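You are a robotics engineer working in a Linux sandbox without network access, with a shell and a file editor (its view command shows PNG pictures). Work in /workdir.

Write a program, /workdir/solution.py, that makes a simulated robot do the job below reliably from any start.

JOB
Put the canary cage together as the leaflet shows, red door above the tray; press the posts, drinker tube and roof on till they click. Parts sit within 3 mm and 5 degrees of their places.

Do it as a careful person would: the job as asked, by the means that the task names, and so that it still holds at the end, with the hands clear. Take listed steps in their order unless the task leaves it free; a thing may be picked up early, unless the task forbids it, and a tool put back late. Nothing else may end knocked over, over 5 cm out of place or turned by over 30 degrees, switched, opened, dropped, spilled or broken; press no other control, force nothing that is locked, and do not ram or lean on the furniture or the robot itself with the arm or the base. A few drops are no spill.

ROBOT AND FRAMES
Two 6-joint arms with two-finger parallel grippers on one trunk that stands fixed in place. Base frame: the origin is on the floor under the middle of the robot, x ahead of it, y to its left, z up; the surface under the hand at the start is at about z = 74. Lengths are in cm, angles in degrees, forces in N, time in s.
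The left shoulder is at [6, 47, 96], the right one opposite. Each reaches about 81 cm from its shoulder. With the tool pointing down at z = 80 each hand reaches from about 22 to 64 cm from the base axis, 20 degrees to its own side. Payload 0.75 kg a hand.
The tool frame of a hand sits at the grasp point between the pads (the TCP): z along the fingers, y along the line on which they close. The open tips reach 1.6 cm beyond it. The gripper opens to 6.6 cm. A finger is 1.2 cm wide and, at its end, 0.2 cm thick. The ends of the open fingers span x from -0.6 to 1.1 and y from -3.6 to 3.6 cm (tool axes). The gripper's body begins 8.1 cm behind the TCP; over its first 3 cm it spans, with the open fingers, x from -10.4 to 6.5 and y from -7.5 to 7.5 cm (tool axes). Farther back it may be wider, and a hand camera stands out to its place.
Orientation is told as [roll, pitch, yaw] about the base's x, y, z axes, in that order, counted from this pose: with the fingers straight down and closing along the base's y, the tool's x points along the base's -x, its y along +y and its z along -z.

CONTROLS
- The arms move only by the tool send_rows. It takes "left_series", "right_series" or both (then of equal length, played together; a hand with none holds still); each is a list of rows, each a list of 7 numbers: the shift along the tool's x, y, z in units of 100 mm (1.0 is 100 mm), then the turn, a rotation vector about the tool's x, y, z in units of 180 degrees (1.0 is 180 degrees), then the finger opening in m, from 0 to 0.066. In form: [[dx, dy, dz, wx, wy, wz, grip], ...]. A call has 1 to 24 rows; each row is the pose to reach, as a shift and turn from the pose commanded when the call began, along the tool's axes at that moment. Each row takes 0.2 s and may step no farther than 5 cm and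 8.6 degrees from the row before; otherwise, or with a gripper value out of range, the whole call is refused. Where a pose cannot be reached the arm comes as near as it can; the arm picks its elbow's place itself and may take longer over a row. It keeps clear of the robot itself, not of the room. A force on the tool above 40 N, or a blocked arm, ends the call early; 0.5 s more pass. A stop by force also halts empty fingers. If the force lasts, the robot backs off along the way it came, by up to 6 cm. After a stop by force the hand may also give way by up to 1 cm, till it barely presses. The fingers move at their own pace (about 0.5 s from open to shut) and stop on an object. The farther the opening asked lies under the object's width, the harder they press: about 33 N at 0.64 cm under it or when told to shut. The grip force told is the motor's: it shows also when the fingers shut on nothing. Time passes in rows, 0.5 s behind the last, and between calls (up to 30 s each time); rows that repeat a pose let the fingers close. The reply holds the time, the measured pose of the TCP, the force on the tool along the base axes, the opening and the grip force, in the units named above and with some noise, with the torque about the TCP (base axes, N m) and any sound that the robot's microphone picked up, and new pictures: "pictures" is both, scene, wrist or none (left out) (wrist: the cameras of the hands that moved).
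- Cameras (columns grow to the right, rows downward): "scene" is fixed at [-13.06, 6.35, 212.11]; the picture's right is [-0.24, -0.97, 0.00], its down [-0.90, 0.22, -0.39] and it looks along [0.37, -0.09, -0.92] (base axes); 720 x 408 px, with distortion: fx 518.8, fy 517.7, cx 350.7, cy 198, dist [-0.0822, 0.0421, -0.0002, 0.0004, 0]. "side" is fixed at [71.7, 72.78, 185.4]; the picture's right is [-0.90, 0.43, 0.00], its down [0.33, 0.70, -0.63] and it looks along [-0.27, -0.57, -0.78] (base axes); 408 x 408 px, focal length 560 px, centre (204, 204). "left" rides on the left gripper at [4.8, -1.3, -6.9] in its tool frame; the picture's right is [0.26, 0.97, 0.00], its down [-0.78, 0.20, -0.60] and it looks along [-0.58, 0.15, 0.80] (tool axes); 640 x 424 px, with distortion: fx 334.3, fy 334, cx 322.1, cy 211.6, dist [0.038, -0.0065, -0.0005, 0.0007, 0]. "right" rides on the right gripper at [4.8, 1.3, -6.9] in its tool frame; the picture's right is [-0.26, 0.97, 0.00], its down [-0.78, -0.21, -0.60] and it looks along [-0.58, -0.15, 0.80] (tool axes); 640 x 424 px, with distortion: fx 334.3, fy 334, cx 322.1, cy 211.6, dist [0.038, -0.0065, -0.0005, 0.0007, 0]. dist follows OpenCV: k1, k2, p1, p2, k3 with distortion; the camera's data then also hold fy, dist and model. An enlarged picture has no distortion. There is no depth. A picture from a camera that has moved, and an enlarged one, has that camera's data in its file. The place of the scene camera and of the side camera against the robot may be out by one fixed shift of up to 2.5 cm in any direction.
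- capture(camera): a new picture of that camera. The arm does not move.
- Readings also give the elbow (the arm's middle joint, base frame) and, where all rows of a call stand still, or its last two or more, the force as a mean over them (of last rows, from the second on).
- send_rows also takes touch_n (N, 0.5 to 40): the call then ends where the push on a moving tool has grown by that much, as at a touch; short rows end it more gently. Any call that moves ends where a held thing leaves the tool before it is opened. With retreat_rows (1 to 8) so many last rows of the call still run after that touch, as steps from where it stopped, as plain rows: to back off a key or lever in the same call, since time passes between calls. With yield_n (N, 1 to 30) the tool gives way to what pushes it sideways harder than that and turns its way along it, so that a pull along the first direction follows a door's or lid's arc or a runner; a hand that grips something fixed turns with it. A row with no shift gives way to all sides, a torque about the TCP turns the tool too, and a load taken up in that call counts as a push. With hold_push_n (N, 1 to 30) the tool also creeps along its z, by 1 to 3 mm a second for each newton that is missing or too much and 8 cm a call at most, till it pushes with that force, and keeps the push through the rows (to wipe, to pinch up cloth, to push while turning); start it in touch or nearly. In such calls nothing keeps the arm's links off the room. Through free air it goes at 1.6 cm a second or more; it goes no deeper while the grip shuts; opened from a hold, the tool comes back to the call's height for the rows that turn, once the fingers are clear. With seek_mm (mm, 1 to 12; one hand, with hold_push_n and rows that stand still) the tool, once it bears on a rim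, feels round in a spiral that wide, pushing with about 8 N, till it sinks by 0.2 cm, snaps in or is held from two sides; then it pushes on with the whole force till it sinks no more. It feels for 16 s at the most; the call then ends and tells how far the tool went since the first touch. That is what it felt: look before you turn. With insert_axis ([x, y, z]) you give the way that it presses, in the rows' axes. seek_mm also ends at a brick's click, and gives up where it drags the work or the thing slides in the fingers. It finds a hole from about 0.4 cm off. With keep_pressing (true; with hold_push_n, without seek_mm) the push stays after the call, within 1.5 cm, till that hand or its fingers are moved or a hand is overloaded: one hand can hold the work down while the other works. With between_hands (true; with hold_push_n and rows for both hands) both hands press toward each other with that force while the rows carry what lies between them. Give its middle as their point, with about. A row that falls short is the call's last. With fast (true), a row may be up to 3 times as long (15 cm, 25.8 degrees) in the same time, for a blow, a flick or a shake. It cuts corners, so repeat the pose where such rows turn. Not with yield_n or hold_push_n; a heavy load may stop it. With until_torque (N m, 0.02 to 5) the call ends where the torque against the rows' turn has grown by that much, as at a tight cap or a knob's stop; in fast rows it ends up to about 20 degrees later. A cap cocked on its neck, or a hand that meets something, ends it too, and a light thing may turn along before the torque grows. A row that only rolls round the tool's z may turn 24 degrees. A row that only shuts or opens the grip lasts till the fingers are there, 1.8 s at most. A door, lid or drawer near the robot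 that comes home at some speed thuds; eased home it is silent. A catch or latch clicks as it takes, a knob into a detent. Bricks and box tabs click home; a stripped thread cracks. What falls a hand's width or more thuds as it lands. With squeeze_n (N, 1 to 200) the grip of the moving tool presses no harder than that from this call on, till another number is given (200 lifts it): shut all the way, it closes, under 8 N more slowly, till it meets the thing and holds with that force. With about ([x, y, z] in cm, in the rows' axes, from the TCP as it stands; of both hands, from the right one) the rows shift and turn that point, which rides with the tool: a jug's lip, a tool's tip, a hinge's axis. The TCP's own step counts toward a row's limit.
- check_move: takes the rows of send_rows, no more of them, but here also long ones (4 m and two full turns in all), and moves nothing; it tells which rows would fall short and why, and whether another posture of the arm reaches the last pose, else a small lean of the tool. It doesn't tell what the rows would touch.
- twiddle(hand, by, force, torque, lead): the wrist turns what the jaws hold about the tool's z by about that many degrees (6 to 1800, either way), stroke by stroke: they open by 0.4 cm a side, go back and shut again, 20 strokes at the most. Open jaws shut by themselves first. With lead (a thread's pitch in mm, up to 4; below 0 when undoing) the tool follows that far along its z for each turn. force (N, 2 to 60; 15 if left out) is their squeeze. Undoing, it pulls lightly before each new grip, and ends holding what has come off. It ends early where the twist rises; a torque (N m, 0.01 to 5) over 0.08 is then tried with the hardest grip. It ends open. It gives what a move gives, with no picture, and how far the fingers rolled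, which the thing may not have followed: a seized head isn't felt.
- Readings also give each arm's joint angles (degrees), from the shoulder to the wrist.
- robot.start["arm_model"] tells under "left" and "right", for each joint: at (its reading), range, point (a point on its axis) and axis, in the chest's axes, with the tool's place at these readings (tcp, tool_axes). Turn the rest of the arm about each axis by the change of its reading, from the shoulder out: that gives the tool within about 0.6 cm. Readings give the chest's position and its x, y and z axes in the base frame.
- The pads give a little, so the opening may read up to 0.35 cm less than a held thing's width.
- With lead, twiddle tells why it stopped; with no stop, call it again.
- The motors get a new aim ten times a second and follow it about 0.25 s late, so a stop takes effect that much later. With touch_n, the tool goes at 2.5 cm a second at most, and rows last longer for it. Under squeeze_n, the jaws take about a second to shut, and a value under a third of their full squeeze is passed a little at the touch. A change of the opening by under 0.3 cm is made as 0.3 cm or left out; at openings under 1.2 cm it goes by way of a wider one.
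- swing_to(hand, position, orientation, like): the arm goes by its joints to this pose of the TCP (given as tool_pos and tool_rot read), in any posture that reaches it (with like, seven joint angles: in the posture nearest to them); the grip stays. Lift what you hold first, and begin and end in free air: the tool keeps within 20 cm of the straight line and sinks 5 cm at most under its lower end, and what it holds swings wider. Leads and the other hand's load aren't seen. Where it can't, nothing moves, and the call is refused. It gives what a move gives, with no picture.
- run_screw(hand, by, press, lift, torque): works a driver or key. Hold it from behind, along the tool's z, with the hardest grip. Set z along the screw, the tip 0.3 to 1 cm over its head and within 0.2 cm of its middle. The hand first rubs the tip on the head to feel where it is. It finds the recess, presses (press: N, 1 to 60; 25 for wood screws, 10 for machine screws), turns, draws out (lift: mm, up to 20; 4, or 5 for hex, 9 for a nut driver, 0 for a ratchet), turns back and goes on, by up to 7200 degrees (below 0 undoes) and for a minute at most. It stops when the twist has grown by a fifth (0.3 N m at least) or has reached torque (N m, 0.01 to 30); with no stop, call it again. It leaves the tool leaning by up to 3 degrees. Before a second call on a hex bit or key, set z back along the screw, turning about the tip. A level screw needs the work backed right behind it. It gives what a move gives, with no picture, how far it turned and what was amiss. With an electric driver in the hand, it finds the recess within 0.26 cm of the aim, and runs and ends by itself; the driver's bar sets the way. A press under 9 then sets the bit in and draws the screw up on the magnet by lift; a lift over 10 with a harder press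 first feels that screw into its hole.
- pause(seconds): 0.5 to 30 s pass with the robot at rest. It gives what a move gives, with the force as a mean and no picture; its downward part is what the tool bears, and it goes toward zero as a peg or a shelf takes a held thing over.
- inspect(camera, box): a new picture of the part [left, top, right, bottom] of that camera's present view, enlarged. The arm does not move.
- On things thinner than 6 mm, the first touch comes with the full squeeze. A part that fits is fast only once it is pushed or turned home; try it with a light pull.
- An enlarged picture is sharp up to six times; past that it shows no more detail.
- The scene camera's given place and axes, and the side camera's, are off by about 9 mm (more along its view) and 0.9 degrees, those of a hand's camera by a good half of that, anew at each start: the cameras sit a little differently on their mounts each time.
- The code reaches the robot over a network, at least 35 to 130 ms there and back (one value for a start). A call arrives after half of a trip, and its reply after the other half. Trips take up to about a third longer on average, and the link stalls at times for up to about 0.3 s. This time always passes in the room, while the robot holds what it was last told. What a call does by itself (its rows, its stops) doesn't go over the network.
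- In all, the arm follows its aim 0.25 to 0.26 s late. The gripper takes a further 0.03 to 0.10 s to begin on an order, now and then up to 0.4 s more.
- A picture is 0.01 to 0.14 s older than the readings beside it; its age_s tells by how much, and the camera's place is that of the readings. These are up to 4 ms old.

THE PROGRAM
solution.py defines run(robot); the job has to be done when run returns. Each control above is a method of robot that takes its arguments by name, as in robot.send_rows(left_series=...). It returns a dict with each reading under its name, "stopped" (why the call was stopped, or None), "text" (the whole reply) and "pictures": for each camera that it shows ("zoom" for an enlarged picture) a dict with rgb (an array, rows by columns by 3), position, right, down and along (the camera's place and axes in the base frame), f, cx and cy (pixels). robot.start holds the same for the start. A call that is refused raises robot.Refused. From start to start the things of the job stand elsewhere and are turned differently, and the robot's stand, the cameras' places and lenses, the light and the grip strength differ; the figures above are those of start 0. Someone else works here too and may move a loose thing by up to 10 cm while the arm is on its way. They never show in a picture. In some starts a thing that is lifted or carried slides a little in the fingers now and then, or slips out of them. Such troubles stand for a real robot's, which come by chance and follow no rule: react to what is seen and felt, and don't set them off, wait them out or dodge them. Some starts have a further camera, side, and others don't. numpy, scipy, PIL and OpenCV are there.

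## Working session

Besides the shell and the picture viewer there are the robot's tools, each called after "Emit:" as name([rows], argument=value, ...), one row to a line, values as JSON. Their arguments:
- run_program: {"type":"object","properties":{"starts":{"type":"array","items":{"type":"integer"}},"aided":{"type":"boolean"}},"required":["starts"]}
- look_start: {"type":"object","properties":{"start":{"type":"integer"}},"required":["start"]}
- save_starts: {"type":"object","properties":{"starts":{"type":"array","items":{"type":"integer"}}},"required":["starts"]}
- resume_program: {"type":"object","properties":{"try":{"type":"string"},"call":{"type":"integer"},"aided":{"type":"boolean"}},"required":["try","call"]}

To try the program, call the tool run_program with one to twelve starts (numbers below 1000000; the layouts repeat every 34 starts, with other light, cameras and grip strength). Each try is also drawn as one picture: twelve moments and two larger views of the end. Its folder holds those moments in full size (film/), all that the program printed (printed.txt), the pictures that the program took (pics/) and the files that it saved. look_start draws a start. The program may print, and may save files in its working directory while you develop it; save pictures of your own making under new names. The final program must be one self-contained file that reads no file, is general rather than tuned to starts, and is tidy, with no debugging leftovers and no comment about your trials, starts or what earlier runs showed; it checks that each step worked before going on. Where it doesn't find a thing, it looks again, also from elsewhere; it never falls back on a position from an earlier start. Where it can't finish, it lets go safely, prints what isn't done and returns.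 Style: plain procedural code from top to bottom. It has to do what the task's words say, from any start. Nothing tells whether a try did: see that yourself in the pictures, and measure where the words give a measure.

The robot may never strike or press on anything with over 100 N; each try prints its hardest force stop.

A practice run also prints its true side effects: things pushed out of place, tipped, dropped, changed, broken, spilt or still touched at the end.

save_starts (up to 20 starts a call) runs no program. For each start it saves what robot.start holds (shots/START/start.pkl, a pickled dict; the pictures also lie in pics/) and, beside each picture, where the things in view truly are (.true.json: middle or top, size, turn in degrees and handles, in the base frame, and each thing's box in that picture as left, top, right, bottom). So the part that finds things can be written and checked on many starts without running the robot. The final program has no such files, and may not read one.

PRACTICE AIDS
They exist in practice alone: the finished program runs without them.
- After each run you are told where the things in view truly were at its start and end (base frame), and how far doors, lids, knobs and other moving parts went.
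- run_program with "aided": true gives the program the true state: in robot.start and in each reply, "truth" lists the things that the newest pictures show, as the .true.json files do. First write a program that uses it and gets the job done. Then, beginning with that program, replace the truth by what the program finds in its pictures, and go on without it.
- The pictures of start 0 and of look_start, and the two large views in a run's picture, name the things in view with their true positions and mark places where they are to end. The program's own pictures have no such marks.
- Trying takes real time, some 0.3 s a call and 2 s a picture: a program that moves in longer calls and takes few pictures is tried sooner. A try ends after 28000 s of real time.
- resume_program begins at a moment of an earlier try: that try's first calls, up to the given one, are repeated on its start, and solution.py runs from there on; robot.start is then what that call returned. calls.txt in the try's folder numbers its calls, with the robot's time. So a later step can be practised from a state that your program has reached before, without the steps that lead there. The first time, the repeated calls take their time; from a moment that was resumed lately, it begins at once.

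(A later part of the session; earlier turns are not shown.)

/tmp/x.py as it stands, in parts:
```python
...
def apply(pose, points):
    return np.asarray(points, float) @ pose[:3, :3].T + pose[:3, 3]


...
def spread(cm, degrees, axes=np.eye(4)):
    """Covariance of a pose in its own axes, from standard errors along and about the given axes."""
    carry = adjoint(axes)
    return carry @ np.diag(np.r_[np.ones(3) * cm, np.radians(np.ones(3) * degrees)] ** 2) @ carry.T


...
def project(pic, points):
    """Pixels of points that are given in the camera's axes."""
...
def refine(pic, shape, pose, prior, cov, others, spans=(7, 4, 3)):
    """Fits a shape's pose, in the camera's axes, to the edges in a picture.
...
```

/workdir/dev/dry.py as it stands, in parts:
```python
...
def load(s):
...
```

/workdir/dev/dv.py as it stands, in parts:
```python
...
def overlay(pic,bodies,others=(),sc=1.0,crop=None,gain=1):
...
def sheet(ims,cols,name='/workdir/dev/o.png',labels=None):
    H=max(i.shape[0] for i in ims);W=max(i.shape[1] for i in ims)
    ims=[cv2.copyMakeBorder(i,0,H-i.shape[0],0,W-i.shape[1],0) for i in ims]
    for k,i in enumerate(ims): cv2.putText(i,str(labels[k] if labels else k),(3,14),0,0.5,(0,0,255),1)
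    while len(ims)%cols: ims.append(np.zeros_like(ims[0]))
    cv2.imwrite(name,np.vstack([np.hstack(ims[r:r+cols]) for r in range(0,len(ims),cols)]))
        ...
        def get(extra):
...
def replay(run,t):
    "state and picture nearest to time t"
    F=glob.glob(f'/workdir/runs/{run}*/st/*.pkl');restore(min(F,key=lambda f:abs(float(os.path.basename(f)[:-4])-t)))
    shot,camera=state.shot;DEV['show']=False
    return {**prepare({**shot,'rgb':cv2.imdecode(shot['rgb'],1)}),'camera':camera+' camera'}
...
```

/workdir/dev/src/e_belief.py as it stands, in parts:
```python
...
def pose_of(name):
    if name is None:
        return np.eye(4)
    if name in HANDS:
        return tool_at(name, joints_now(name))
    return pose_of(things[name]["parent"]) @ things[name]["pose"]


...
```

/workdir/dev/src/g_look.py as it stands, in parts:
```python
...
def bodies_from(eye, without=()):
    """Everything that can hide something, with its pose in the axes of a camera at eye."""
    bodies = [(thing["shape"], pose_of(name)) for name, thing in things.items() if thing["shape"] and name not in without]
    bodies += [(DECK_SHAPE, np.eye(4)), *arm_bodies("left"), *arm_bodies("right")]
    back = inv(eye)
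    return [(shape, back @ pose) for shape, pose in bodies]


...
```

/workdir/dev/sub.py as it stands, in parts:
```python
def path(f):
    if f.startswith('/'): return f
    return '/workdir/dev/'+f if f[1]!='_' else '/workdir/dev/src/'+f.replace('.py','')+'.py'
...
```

View /workdir/dev/o.png

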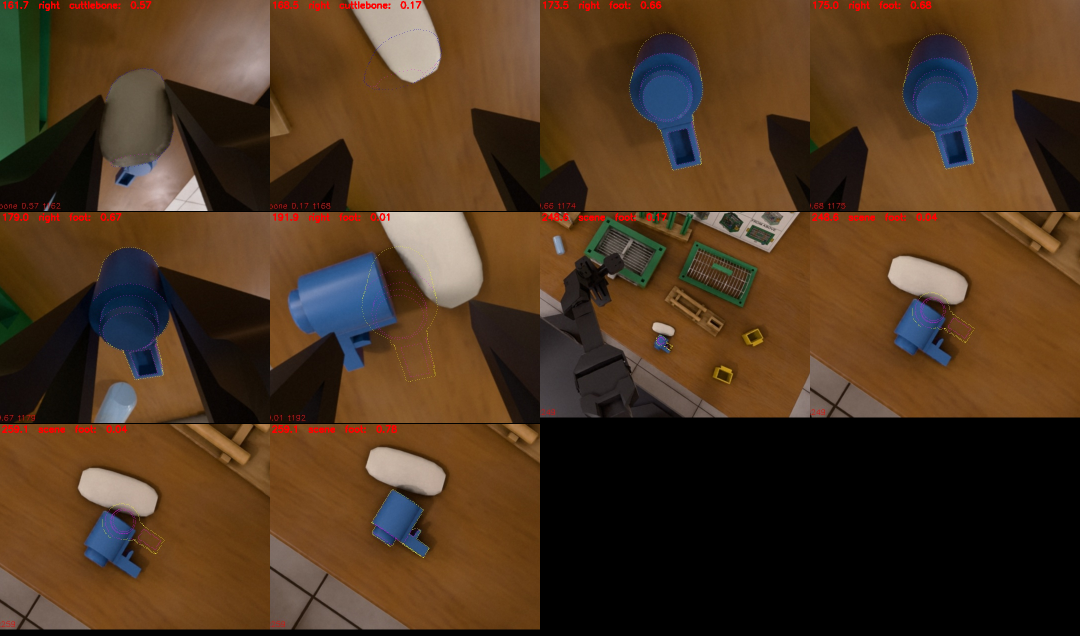

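```bash
cd /workdir/dev; sed -n 76,128p src/b_shapes.py; python - <<'E'
import glob,json
for s in range(34):
    f=glob.glob(f'/workdir/shots/{s}/pics/*scene*.true.json')
    if not f: print(s,'none');continue
    T=json.load(open(f[0]));T=T if isinstance(T,list) else T.get('things',T)
    d={}
    for t in T: d.setdefault(t['name'],t)
    g=lambda n:('%5.1f %5.1f %4.0f'%(*d[n]['centre'][:2],d[n]['yaw']) if n in d else '   -   ')
    print('%2d'%s,'cut',g('cuttlebone'),'| base',g('cage base'),'| perch',g('perch'),'| foot',g('drinker foot'))
E
cat dry.py
```

```text
def perch_solid():
    return rod([(-5.65, 0.5), (-5.55, 0.6), (5.55, 0.6), (5.65, 0.5)], WOOD, turn("x", 90))


def cuttlebone_shape():
    rings = [(0, 0.82, 0.26), (0.4, 1.18, 0.36), (1.1, 1.45, 0.45), (2.2, 1.58, 0.5)]
    angles = np.arange(12) * np.pi / 6
    return make_shape([solid([(wide * np.cos(a), thick * np.sin(a), s * (3.5 - z))
                              for z, wide, thick in rings for a in angles for s in (-1, 1)], WHITE)], 0.15)


def foot_shape():
    hook = taper([(z, (-0.7, 0.7), (inner, 2.4)) for z, inner in ((2.4, 2.1), (1.9, 2.1), (1.6, 2.25))], BLUE)
    trough = [box((-0.7, 0.7), (1.6, 3.8), (2.4, 2.65), BLUE), box((-0.7, 0.7), (1.6, 1.84), (2.4, 3.4), BLUE),
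              box((-0.7, 0.7), (3.56, 3.8), (2.4, 3.4), BLUE), *mirrored([box((0.46, 0.7), (1.6, 3.8), (2.4, 3.4), BLUE)])]
    return make_shape([rod([(0, 1.5), (3.4, 1.5)], BLUE, sides=24), rod([(3.4, 1.05), (4.05, 1.05), (4.2, 0.9)], BLUE, sides=20),
                       box((-0.8, 0.8), (1, 1.6), (0, 3.4), BLUE), hook, *trough], 0.12)


def feeder_shape():
    hook = taper([(z, (-1.6, 1.6), (inner, 2)) for z, inner in ((3.7, 1.7), (3.2, 1.7), (2.9, 1.85))], YELLOW)
    return make_shape([box((-2.2, 2.2), (-2, 1.2), (0, 0.3), YELLOW), box((-2.2, 2.2), (-2, -1.75), (0, 4), YELLOW),
                       box((-2.2, 2.2), (0.95, 1.2), (0, 4), YELLOW), *mirrored([box((1.95, 2.2), (-2, 1.2), (0, 4), YELLOW)]),
                       box((-1.6, 1.6), (1.2, 2), (3.7, 4), YELLOW), hook], 0.15)


def roof_shape():
    rim = mirrored([box((9.2, 11.2), (-7.2, 7.2), (0, 0.6), GREEN)]) + mirrored([box((-11.2, 11.2), (5.4, 7.2), (0, 0.6), GREEN)], 1)
    dome = taper([(z, (-9.3, 9.3), (-half, half)) for z, half in ((0.6, 5.6), (2, 4.9), (3.2, 3.3), (3.9, 0.8))], WHITE)
    return make_shape([*rim, box((-3.12, 3.12), (-0.63, 0.63), (5.62, 6.86), GREEN),
                       *mirrored([box((2.42, 2.98), (-0.35, 0.35), (3.9, 5.62), GREEN)])], unseen=[dome])


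def perch_rack_solids():
    bar = [box((-3, 3), (3.6, 4.4), (0.6, 1.2), WOOD), box((-1.15, 1.15), (3.6, 4.4), (1.2, 1.8), WOOD),
           *mirrored([box((2.45, 3), (3.6, 4.4), (1.2, 1.8), WOOD)])]
    holder = [box((-1.4, 1.4), ys, (0.6, 2.8), WOOD) for ys in ((-12.2, -11.7), (-8.3, -7.8))]
    return [box((-3, 3), (-12.5, 7), (0, 0.6), WOOD), *mirrored(bar, 1), *holder,
            *mirrored([box((0.6, 1.4), (-12.2, -7.8), (0.6, 2.8), WOOD)])]


def panel_rack_shape():
    blocks = [box((-13.05, 13.05), ys, (0.6, 2.5), WOOD) for ys in ((0.26, 4.6), (5.1, 7.25))]
    return make_shape([box((-13.05, 13.05), (-7.25, 7.25), (0, 0.6), WOOD), *mirrored(blocks, 1)], 0.4)


def post_rack_shape():
    return make_shape([box((-2.2, 2.2), (-10, 10), (0, 2.3), WOOD)], 0.4)


def tube_shape():
    return make_shape([rod([(0, 1.39), (5.65, 1.39), (6.12, 1.1)], PALE, sides=24)], 0.15)

 0 cut  48.9 -22.0  -25 | base  38.9  -5.4   86 | perch  33.9 -29.2    5 | foot  25.9 -14.4   95
 1 cut  26.8 -54.9 -144 | base  45.5 -13.0  -94 | perch  37.9 -34.0    0 | foot  32.1 -10.7 -178
 2 cut  40.7 -23.9  125 | base  43.9  -6.4   95 | perch  37.9 -35.3    3 | foot  24.5   1.9  -27
 3 cut  42.6 -51.2  -85 | base  40.8  -7.1   83 | perch  32.0 -31.8    2 | foot  24.3  -2.8  -14
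 4 cut  41.9 -44.0 -170 | base  47.1   2.5 -172 | perch  42.5 -21.2    2 | foot  30.5 -12.0  -68
 5 cut  28.3   3.0   16 | base  45.2  -2.8  -94 | perch  37.7 -23.5    0 | foot  34.8  20.0   99
 6 cut  44.6 -51.7  101 | base  45.4  -8.1  -92 | perch  37.3 -29.3    1 | foot  26.8  -0.8   55
 7 cut  51.3 -44.0   83 | base  45.7  -2.2  -96 | perch  42.4 -23.7    1 | foot  31.8  13.9 -106
 8 cut  36.0 -56.0 -136 | base  45.7 -11.7   94 | perch  37.6 -32.6    1 | foot  30.3 -14.0  -67
 9 cut  42.9 -47.9  174 | base  51.3  -0.5  -91 | perch  43.5 -24.2   -3 | foot  36.1   8.4 -168
10 cut  44.3 -23.7 -172 | base  50.8  -8.6  -95 | perch  42.5 -36.1    0 | foot  38.4   0.0  162
11 cut  28.9 -40.7 -167 | base  39.9   0.2   -5 | perch  40.1 -18.5    0 | foot  31.9  13.1  122
12 cut  36.3 -48.0    4 | base  40.6 -11.8   84 | perch  37.6 -33.3    3 | foot  25.4   6.5  122
13 cut  49.2 -15.2   -9 | base  30.8  -1.6   55 | perch  34.2 -24.0   -3 | foot  29.2  19.0  -87
14 cut  57.3 -12.2 -169 | base  40.6   3.8  -94 | perch  33.1 -17.7   -5 | foot  27.1   7.4    0
15 cut  41.7 -61.0 -149 | base  35.8 -19.3  171 | perch  38.8 -38.5   -4 | foot  36.2  33.1   93
16 cut  36.4 -11.5 -144 | base  50.2 -11.9  -86 | perch  44.6 -38.0   -4 | foot  33.3  -3.5   -6
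17 cut  30.2 -44.1  -29 | base  45.0  -6.4  -89 | perch  37.7 -28.5    0 | foot  29.3   3.2  172
18 cut  34.4 -62.2   83 | base  44.1 -16.5  -83 | perch  39.5 -43.2    0 | foot  29.4  -3.6 -146
19 cut  39.7 -49.9  -45 | base  45.2  -0.8  -86 | perch  38.4 -29.5    7 | foot  24.3  -6.2 -157
20 cut  47.0 -49.0   27 | base  40.1  -5.2  134 | perch  38.7 -27.4   -6 | foot  66.2  11.0  -71
21 cut  52.7 -16.5   23 | base  44.6  -3.0   17 | perch  42.0 -24.7    1 | foot  45.2  16.6  -12
22 cut  28.3 -31.6  -88 | base  40.0   5.0  -90 | perch  33.3 -16.6   -4 | foot  65.2  17.3  104
23 cut  36.7 -16.7   41 | base  49.1 -12.5  -87 | perch  42.4 -38.2    1 | foot  36.8 -24.5  142
24 cut  50.8 -16.4  -86 | base  39.6  -5.4  -93 | perch  37.8 -31.5    1 | foot  31.4  12.9  -70
25 cut  61.4 -37.9  -26 | base  51.5 -15.4  -88 | perch  48.3 -40.4    5 | foot  36.0  -8.1  -20
26 cut  32.0 -12.4 -178 | base  45.0   0.0  -90 | perch  37.4 -27.2    4 | foot  38.5  18.8   27
27 cut  24.8 -60.3   30 | base  34.8 -14.0  -16 | perch  33.2 -34.4    8 | foot  24.1   3.5  164
28 cut  23.3 -11.0 -130 | base  40.6  -0.4  -60 | perch  37.7 -23.5    0 | foot  61.5  26.7 -144
29 cut  48.6  -6.5    2 | base  33.3   3.0  177 | perch  32.7 -23.5    0 | foot  24.6  17.0  -42
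30 cut  36.7 -12.4    6 | base  39.6   3.8  -92 | perch  32.2 -28.4    3 | foot  53.1  10.9 -153
31 cut  32.6 -14.3   64 | base  46.9  -6.3  -91 | perch  42.0 -27.1    2 | foot  60.0   4.2  -90
32 cut  43.5 -49.3  -11 | base  40.5  -1.0  -83 | perch  40.6 -23.5    1 | foot  69.0  24.5  -90
33 cut  39.9 -15.3  162 | base  51.2  -1.8  -89 | perch  42.7 -28.5    0 | foot  40.9  14.5   39
"kinematic dry run of the whole job with a perfect robot and no pictures"
import dv,traceback
from dv import *
class Fake:
    class Refused(Exception): pass
    def __init__(s): s.t=0;s.q={h:arms[h]['read'].copy() for h in HANDS};s.w={h:6.6 for h in HANDS};s.next=0
    def reply(s):
        r={'t':s.t,'stopped':None,'text':'heard: snap'}
        for h in HANDS:
            p=tool_at(h,s.q[h])@DOWN;sg=np.where([1,0,0,1,0,1],-1 if h=='left' else 1,1)
            r.update({h+'_tool_pos':p[:3,3],h+'_tool_rot':Rotation.from_matrix(p[:3,:3]).as_euler('xyz',degrees=True),h+'_joint angles':np.insert(s.q[h]*sg,2,0),h+'_gripper_width':s.w[h],h+'_ft_force':[0,0,0]})
        return r
    def swing_to(s,**k): return s.reply()
def follow(hand,path,free=True,press=None,hold=0,**o):
    r=state.robot;r.q[hand]=path[-1]-arms[hand]['offset'];arms[hand]['flex']*=0;r.t+=.2*len(path)+.8;r.w[hand]=arms[hand]['span'] if arms[hand]['holds'] else arms[hand]['grip'];note(r.reply());return True
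def set_grip(hand,width,rows=3,**o):
    r=state.robot;r.w[hand]=sys._getframe(1).f_locals['width'] if width==0 else width;arms[hand]['grip']=width;r.t+=1.5;note(r.reply())
def measure(names,*a,**k): return {n:[True] for n in names}
dv.find_again=None
dv.check_table=lambda:None;dv.follow=follow;dv.set_grip=set_grip;dv.measure=measure;dv.sight=lambda *a,**k:True;dv.take_picture=lambda *a,**k:None;dv.checkpoint=lambda t:None
def distance_to(name,points): return plan_of(name).query(points[:,:2])[0].min()
def truth_of(s):
    tr=[]
    for cam in('scene','side','left','right'):
        f=f'/workdir/shots/{s}/pics/000_{cam}.true.json'
        if os.path.exists(f):
            t2=json.load(open(f));t2=t2 if isinstance(t2,list) else t2['things']
            tr+=[t for t in t2 if not any(t['name']==u['name'] and norm(np.subtract(t['centre'],u['centre']))<.5 for u in tr)]
    return tr
def load(s):
    F=sorted(glob.glob(f'/workdir/runs/02[6-9]_start{s}/cp/*_s1.pkl')+glob.glob(f'/workdir/runs/0[3-9]?_start{s}/cp/*_s1.pkl'))
    if F:
        restore(F[-1]);state.robot=Fake();note(state.robot.reply())
        top=(state.table>0).astype('u1');cells=np.vstack([np.argwhere(top),*(cells_of(apply(pose_of(n),things[n]['shape']['corners'])) for n in loose(things))])
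        state.table=cv2.distanceTransform(cv2.fillConvexPoly(top,cv2.convexHull(cells[:,::-1].astype('i4')),1),cv2.DIST_L2,5)*CELL
        return
    st=pickle.load(open(f'/workdir/shots/{s}/start.pkl','rb'));begin(SimpleNamespace(start=st));pic={**prepare(st['pictures']['scene']),'camera':'scene camera'}
    seen={n:search([pic],n) for n in('roof','tube')};map_table([pic]);TB=state.table,state.clutter
    restore(glob.glob('/workdir/runs/017_start0/cp/*')[0]);tr=truth_of(s);by=lambda n:[t for t in tr if t['name']==n];cov=spread(.1,.5)
    rng=np.random.default_rng(s)
    for h in HANDS: arms[h]['offset']=rng.normal(size=6)*[1,.5,.5,2,2,2]
    def put(n,t): put_thing(n,None,shift(*t['centre'])@turn('z',t['yaw'])@shift(*-middle_of(SHAPES[kind_of(n)])),cov)
    for n,k in(('base','cage base'),('tray','dirt tray'),('grille','floor grille'),('cuttlebone','cuttlebone'),('foot','drinker foot')): put(n,by(k)[0])
    for i,t in enumerate(by('seed feeder')): put(f'feeder {i+1}',t)
    d=by('door panel')[0];put_thing('panel rack',None,shift(*d['centre'][:2],74)@turn('z',d['yaw'])@shift(0,-.7,0),cov)
    p=by('perch');put_thing('perch rack',None,shift(*np.mean([t['centre'][:2] for t in p],0),74)@turn('z',p[0]['yaw']),cov)
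    p=by('corner post');a,b=np.array(p[0]['centre']),np.array(p[1]['centre']);u=(b-a)/norm(b-a)
    put_thing('post rack',None,shift(*(a+7.5*u)[:2],74)@turn('z',np.degrees(np.arctan2(u[1],u[0]))-90),cov)
    for r in RACKED:
        for n,pl in RACKED[r].items(): put_thing(n,r,pl,cov)
    F=glob.glob(f'/workdir/runs/*_start{s}/cp/*_s1.pkl');known={}
    if F: D=pickle.load(open(F[0],'rb'));known={n:D['things'][n]['pose'] for n in('roof','tube')}
    for n,lo,hi in(('roof',(50,-45),(58,-30)),('tube',(by('floor grille')[0]['centre'][0]-4,-15),(by('floor grille')[0]['centre'][0]+4,12))):
        if n in known: put_thing(n,None,known[n],cov);continue
        best=[];cand=[P for P in seen[n] if P[0,3]<66 and abs(P[1,3])<65][:2]
        for k in range(150):
            things[n]['pose']=P=cand[k] if k<len(cand) else shift(*rng.uniform(lo,hi),74)@turn('z',rng.uniform(0,360) if n=='tube' else rng.normal(-90,8))@rests_of(n)[0]
            pts=apply(P,SHAPES[n]['cloud']);dd=min(distance_to(o,pts) for o in loose(things) if o!=n);best.append((min(dd,3.5)+9*(k<len(cand) and dd>1),-len(best),P))
            if dd>3.5 or best[-1][0]>9: break
        things[n]['pose']=max(best)[2]
    top=(TB[0]>0).astype('u1');cells=np.vstack([np.argwhere(top),*(cells_of(apply(pose_of(n),things[n]['shape']['corners'])) for n in loose(things))])
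    state.table=cv2.distanceTransform(cv2.fillConvexPoly(top,cv2.convexHull(cells[:,::-1].astype('i4')),1),cv2.DIST_L2,5)*CELL;state.clutter=np.zeros((0,3))
    state.robot=Fake();note(state.robot.reply());state.site=site_for_cage();state.keep_free=apply(state.site,FLOOR_PLAN);state.done=1
if __name__=='__main__':
    out=sys.stdout;os.makedirs('dry',exist_ok=True)
    for s in map(int,sys.argv[1].split(',')):
        sys.stdout=open(f'dry/{s}.txt','w',buffering=1);t0=time.process_time();load(s);fails=[]
        for k in range(1,int(sys.argv[2]) if len(sys.argv)>2 else len(STEPS)):
            log('STEP',k,STEPS[k],'cpu %.0f'%(time.process_time()-t0));dump(f'dry/{s}_{k}.pkl')
            try: do_step(STEPS[k])
            except Exception as e: dump(f'dry/{s}_f.pkl');traceback.print_exc(file=sys.stdout);fails.append(f'{k} {STEPS[k]}: {e}');break
        txt=open(f'dry/{s}.txt').read()
        print(s,'cpu %.0f t %.0f'%(time.process_time()-t0,state.robot.t),'grips',txt.count(' grip '),fails,file=out,flush=True)
```

```bash
cd /workdir/dev; cat src/e_belief.py; cat sub.py; grep -n "class \|^def " src/a_geom.py src/d_arm.py src/c_vision.py | cut -c1-140
```

```text
# ---------------------------------------------------------------- what is known, and how well
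# One Kalman filter holds the arms' joint errors, the cameras' mounts and every thing's pose. A pose is kept against
# the thing's parent: the room (None), the hand that holds it, or the part that it sits on.

FLEX = np.array([0.2, 0.18, 0.2, 0.35, 0.35, 0.35])


def new_slot(cov):
    size = len(state.cov)
    state.cov = np.pad(state.cov, (0, 6))
    state.cov[size:, size:] = cov
    return slice(size, size + 6)


def add_thing(name, shape, parent, pose, cov):
    things[name] = {"shape": shape, "votes": 0, "slot": things[name]["slot"] if name in things else new_slot(cov)}
    put_thing(name, parent, pose, cov)


def put_thing(name, parent, pose, cov):
    """Starts anew with a thing, at this pose against its parent."""
    things[name].update(parent=parent, pose=pose)
    slot = things[name]["slot"]
    state.cov[slot], state.cov[:, slot] = 0, 0
    state.cov[slot, slot] = cov


def loosen(name, cm, degrees, axes=np.eye(4)):
    slot = things[name]["slot"]
    state.cov[slot, slot] += spread(cm, degrees, axes)


def pose_of(name):
    if name is None:
        return np.eye(4)
    if name in HANDS:
        return tool_at(name, joints_now(name))
    return pose_of(things[name]["parent"]) @ things[name]["pose"]


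def family_of(name):
    """A thing, and all that sits on it."""
    return [name] + [kin for other, thing in things.items() if thing["parent"] == name for kin in family_of(other)]


def slope_of(name):
    """How a hand or thing moves (as a twist at the base frame's origin) with the filter's unknowns."""
    if name is None:
        return np.zeros((6, len(state.cov)))
    if name in HANDS:
        slope = slope_of(None)
        twists = joint_twists(link_poses(name, joints_now(name)))
        slope[:, arms[name]["offset slot"]] = slope[:, arms[name]["flex slot"]] = twists
        return slope
    slope = slope_of(things[name]["parent"])
    slope[:, things[name]["slot"]] = adjoint(pose_of(name))
    return slope


def gain_of(slope, info, cov):
    """The filter's gain for a sight of slope @ unknowns that holds this information."""
    across = cov @ slope.T
    return across @ np.linalg.solve(np.eye(6) + info @ slope @ across, info)


def learn(slope, change, info):
    """Takes in that slope @ unknowns is best changed by change, after a sight with this information."""
    across = state.cov @ slope.T
    step = across @ np.linalg.solve(slope @ across + 1e-10 * np.eye(6), change)
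    state.cov -= gain_of(slope, info, state.cov) @ across.T
    state.cov = (state.cov + state.cov.T) / 2
    for arm in arms.values():
        arm["offset"] += step[arm["offset slot"]]
        arm["flex"] += step[arm["flex slot"]]
    for thing in things.values():
        thing["pose"] = thing["pose"] @ twist(step[thing["slot"]])


def read_tool(reply, hand):
    rot = Rotation.from_euler("xyz", reply[hand + "_tool_rot"], degrees=True).as_matrix()
    return frame(rot, reply[hand + "_tool_pos"]) @ DOWN


def note(reply):
    """Takes in a reply's readings. The passing part of a joint's error is forgotten as the arm moves."""
    for hand, arm in arms.items():
        if hand + "_tool_pos" not in reply:
            continue
        told = np.delete(reply[hand + "_joint angles"], 2) * np.where([1, 0, 0, 1, 0, 1], -1 if hand == "left" else 1, 1)
        read = solve_joints(hand, read_tool(reply, hand))
        if not np.abs(read - told).max() < 3:
            read = told
        keep = np.exp(-(np.abs(read - arm.get("read", read)).max() / 40) ** 1.4)
        slot = arm["flex slot"]
        state.cov[slot] *= keep
        state.cov[:, slot] *= keep
        state.cov[slot, slot] += np.diag(FLEX ** 2) * (1 - keep ** 2)
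        arm.update(read=read, flex=arm["flex"] * keep, width=reply[hand + "_gripper_width"],
                   force=np.array(reply[hand + "_ft_force"], float))
    state.heard += " ".join(line for line in reply.get("text", "").split("\n") if line.startswith("heard"))
    return reply


def begin(robot):
    arms.clear()
    things.clear()
    state.robot, state.cov, state.heard, state.lens = robot, np.zeros((0, 0)), "", {}
    state.random, state.clutter, state.seated = np.random.default_rng(1), np.zeros((0, 3)), {}
    state.faint, state.fallen, state.rack_home = set(), set(), None
    SHAPES["base"] = base_shape()
    for hand in HANDS:
        arms[hand] = {"offset": np.zeros(6), "flex": np.zeros(6), "trim": np.zeros(6), "stick": np.zeros(6),
                      "offset slot": new_slot(np.diag([1.5, 0.8, 0.8, 2.5, 2.5, 2.5]) ** 2),
                      "flex slot": new_slot(np.diag(FLEX ** 2)), "aim": None, "grip": 6.6, "holds": None, "needs": [], "trail": []}
    note(robot.start)
    for camera in ("scene", *HANDS):
        shot = robot.start["pictures"][camera]
        state.lens[camera] = lens_of(shot)
        if camera == "scene":
            add_thing("scene camera", None, None, told_pose(shot), spread(1.2, 1.0))
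        else:
            add_thing(camera + " camera", None, camera, inv(pose_of(camera)) @ told_pose(shot), spread(0.7, 0.6))
def path(f):
    if f.startswith('/'): return f
    return '/workdir/dev/'+f if f[1]!='_' else '/workdir/dev/src/'+f.replace('.py','')+'.py'
def sub(f,a,b):
    f=path(f);s=open(f).read(); assert a in s,(f,a[:60]); open(f,'w').write(s.replace(a,b,1))
def redef(f,name,new):
    "replaces a top-level function"
    import re
    f=path(f);s=open(f).read();m=re.search(r'^def '+name+r'\(.*?(?=\n\n\n|\Z)',s,re.S|re.M);assert m,name
    s=s[:m.start()]+new.strip('\n')+s[m.end():];open(f,'w').write(s.rstrip('\n')+'\n')
src/a_geom.py:22:class Trouble(Exception):
src/a_geom.py:26:class OutOfReach(Trouble):
src/a_geom.py:33:class Astray(Trouble):
src/a_geom.py:42:def frame(rot=None, pos=(0, 0, 0)):
src/a_geom.py:50:def shift(x=0.0, y=0.0, z=0.0):
src/a_geom.py:54:def turn(axis, degrees):
src/a_geom.py:62:def twist(vector):
src/a_geom.py:67:def untwist(pose):
src/a_geom.py:71:def apply(pose, points):
src/a_geom.py:75:def skew(v):
src/a_geom.py:79:def adjoint(pose):
src/a_geom.py:87:def gap(a, b):
src/a_geom.py:93:def blend(a, b, part):
src/a_geom.py:97:def spread(cm, degrees, axes=np.eye(4)):
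src/a_geom.py:103:def yaw_of(pose):
src/a_geom.py:107:def wrap(degrees, period=360):
src/a_geom.py:119:def solid(points, colour):
src/a_geom.py:126:def box(xs, ys, zs, colour):
src/a_geom.py:130:def taper(levels, colour):
src/a_geom.py:135:def rod(rings, colour, pose=np.eye(4), sides=16, aspect=1.0):
src/a_geom.py:142:def moved(solids, pose):
src/a_geom.py:146:def mirrored(solids, axis=0):
src/a_geom.py:151:def join(solids):
src/a_geom.py:157:def outside(shape, points):
src/a_geom.py:162:def edge_points(solids, step):
src/a_geom.py:179:def surface_points(solids, step=1.0):
src/a_geom.py:193:def make_shape(solids, step=0.25, unseen=()):
src/a_geom.py:209:def combine(shape, part, pose):
src/a_geom.py:218:def middle_of(shape):
src/a_geom.py:222:def radius_of(shape):
src/a_geom.py:226:def cast(shape, origin, rays):
src/d_arm.py:20:def hand_shape(width):
src/d_arm.py:30:def link_poses(hand, q):
src/d_arm.py:40:def tool_at(hand, q):
src/d_arm.py:44:def joint_twists(links):
src/d_arm.py:50:def solve_joints(hand, pose):
src/d_arm.py:64:def strain(hand, q):
src/d_arm.py:72:def joints_for(hand, pose):
src/d_arm.py:78:def joints_now(hand):
src/d_arm.py:83:def arm_bodies(hand, q=None, width=None):
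src/c_vision.py:4:def ramp(value, low, high):
src/c_vision.py:8:def told_pose(shot):
src/c_vision.py:13:def lens_of(shot):
src/c_vision.py:18:def prepare(shot):
src/c_vision.py:43:def project(pic, points):
src/c_vision.py:54:def sample(image, pixels):
src/c_vision.py:59:def first_hit(bodies, rays):
src/c_vision.py:75:def edge_marks(pic, shape, pose, others=(), most=450):
src/c_vision.py:104:def slopes(pic, pose, marks):
src/c_vision.py:113:def tints_beside(maps, own, line):
src/c_vision.py:121:def edge_finds(pic, marks, pixel, span):
src/c_vision.py:138:def mark_weights(pic, pose, marks):
src/c_vision.py:144:def refine(pic, shape, pose, prior, cov, others, spans=(7, 4, 3)):
src/c_vision.py:169:def blurred_tint(pic, colour, level):
src/c_vision.py:177:def scatter_search(pic, shape, pose, cov, others, count=2):
```

```bash
cd /workdir/dev; cat > t1.py <<'E'
from dv import *
ims=[]
for run in ('032_start8','032_start22','032_start30','032_start17'):
    L=[l for l in open(f'../runs/{run}/out.txt') if 'sight right camera perch' in l]
    t=float(L[0].split()[0])
    F=sorted(glob.glob(f'../runs/{run}/st/*.pkl'))
    best=None
    for f in F:
        tt=float(os.path.basename(f)[:-4])
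        D=pickle.load(open(f,'rb'))
        if D['state']['shot'][1]=='scene' or 'perch rack' not in D['things']: continue
        pic=replay(run,tt);eye=pose_of(pic['camera']);P=inv(eye)@pose_of('perch rack');c=apply(P,(0,-10,2.8));px=project(pic,c)
        if c[2]>0 and (px>40).all() and (px<np.array(pic['size'])-40).all() and px[1]<300:
            sc=pic['f'][0]/c[2]
            if best is None or sc>best[0]: best=sc,tt
    print(run,best)
    if best is None: continue
    pic=replay(run,best[1]);eye=pose_of(pic['camera']);P=inv(eye)@pose_of('perch rack');px=project(pic,apply(P,(0,-9,2.0)));r=int(best[0]*5)
    P=refine(pic,SHAPES['perch rack'],P,P,spread(.3,1),bodies_from(eye,['perch rack']))[0]
    x0,y0=max(px[0]-r,0),max(px[1]-r,0)
    im=overlay(pic,[(SHAPES['perch rack'],P)],bodies_from(eye,['perch rack']),sc=250/r,crop=(x0,y0,x0+2*r,y0+2*r));ims.append(im)
sheet(ims,2)
E
python t1.py
```

```text
032_start8 (np.float64(31.685458672291166), 341.1)
032_start22 (np.float64(22.4209259825588), 770.8)
032_start30 (np.float64(14.611356935928693), 1170.1)
032_start17 (np.float64(18.317009935129605), 963.6)
```

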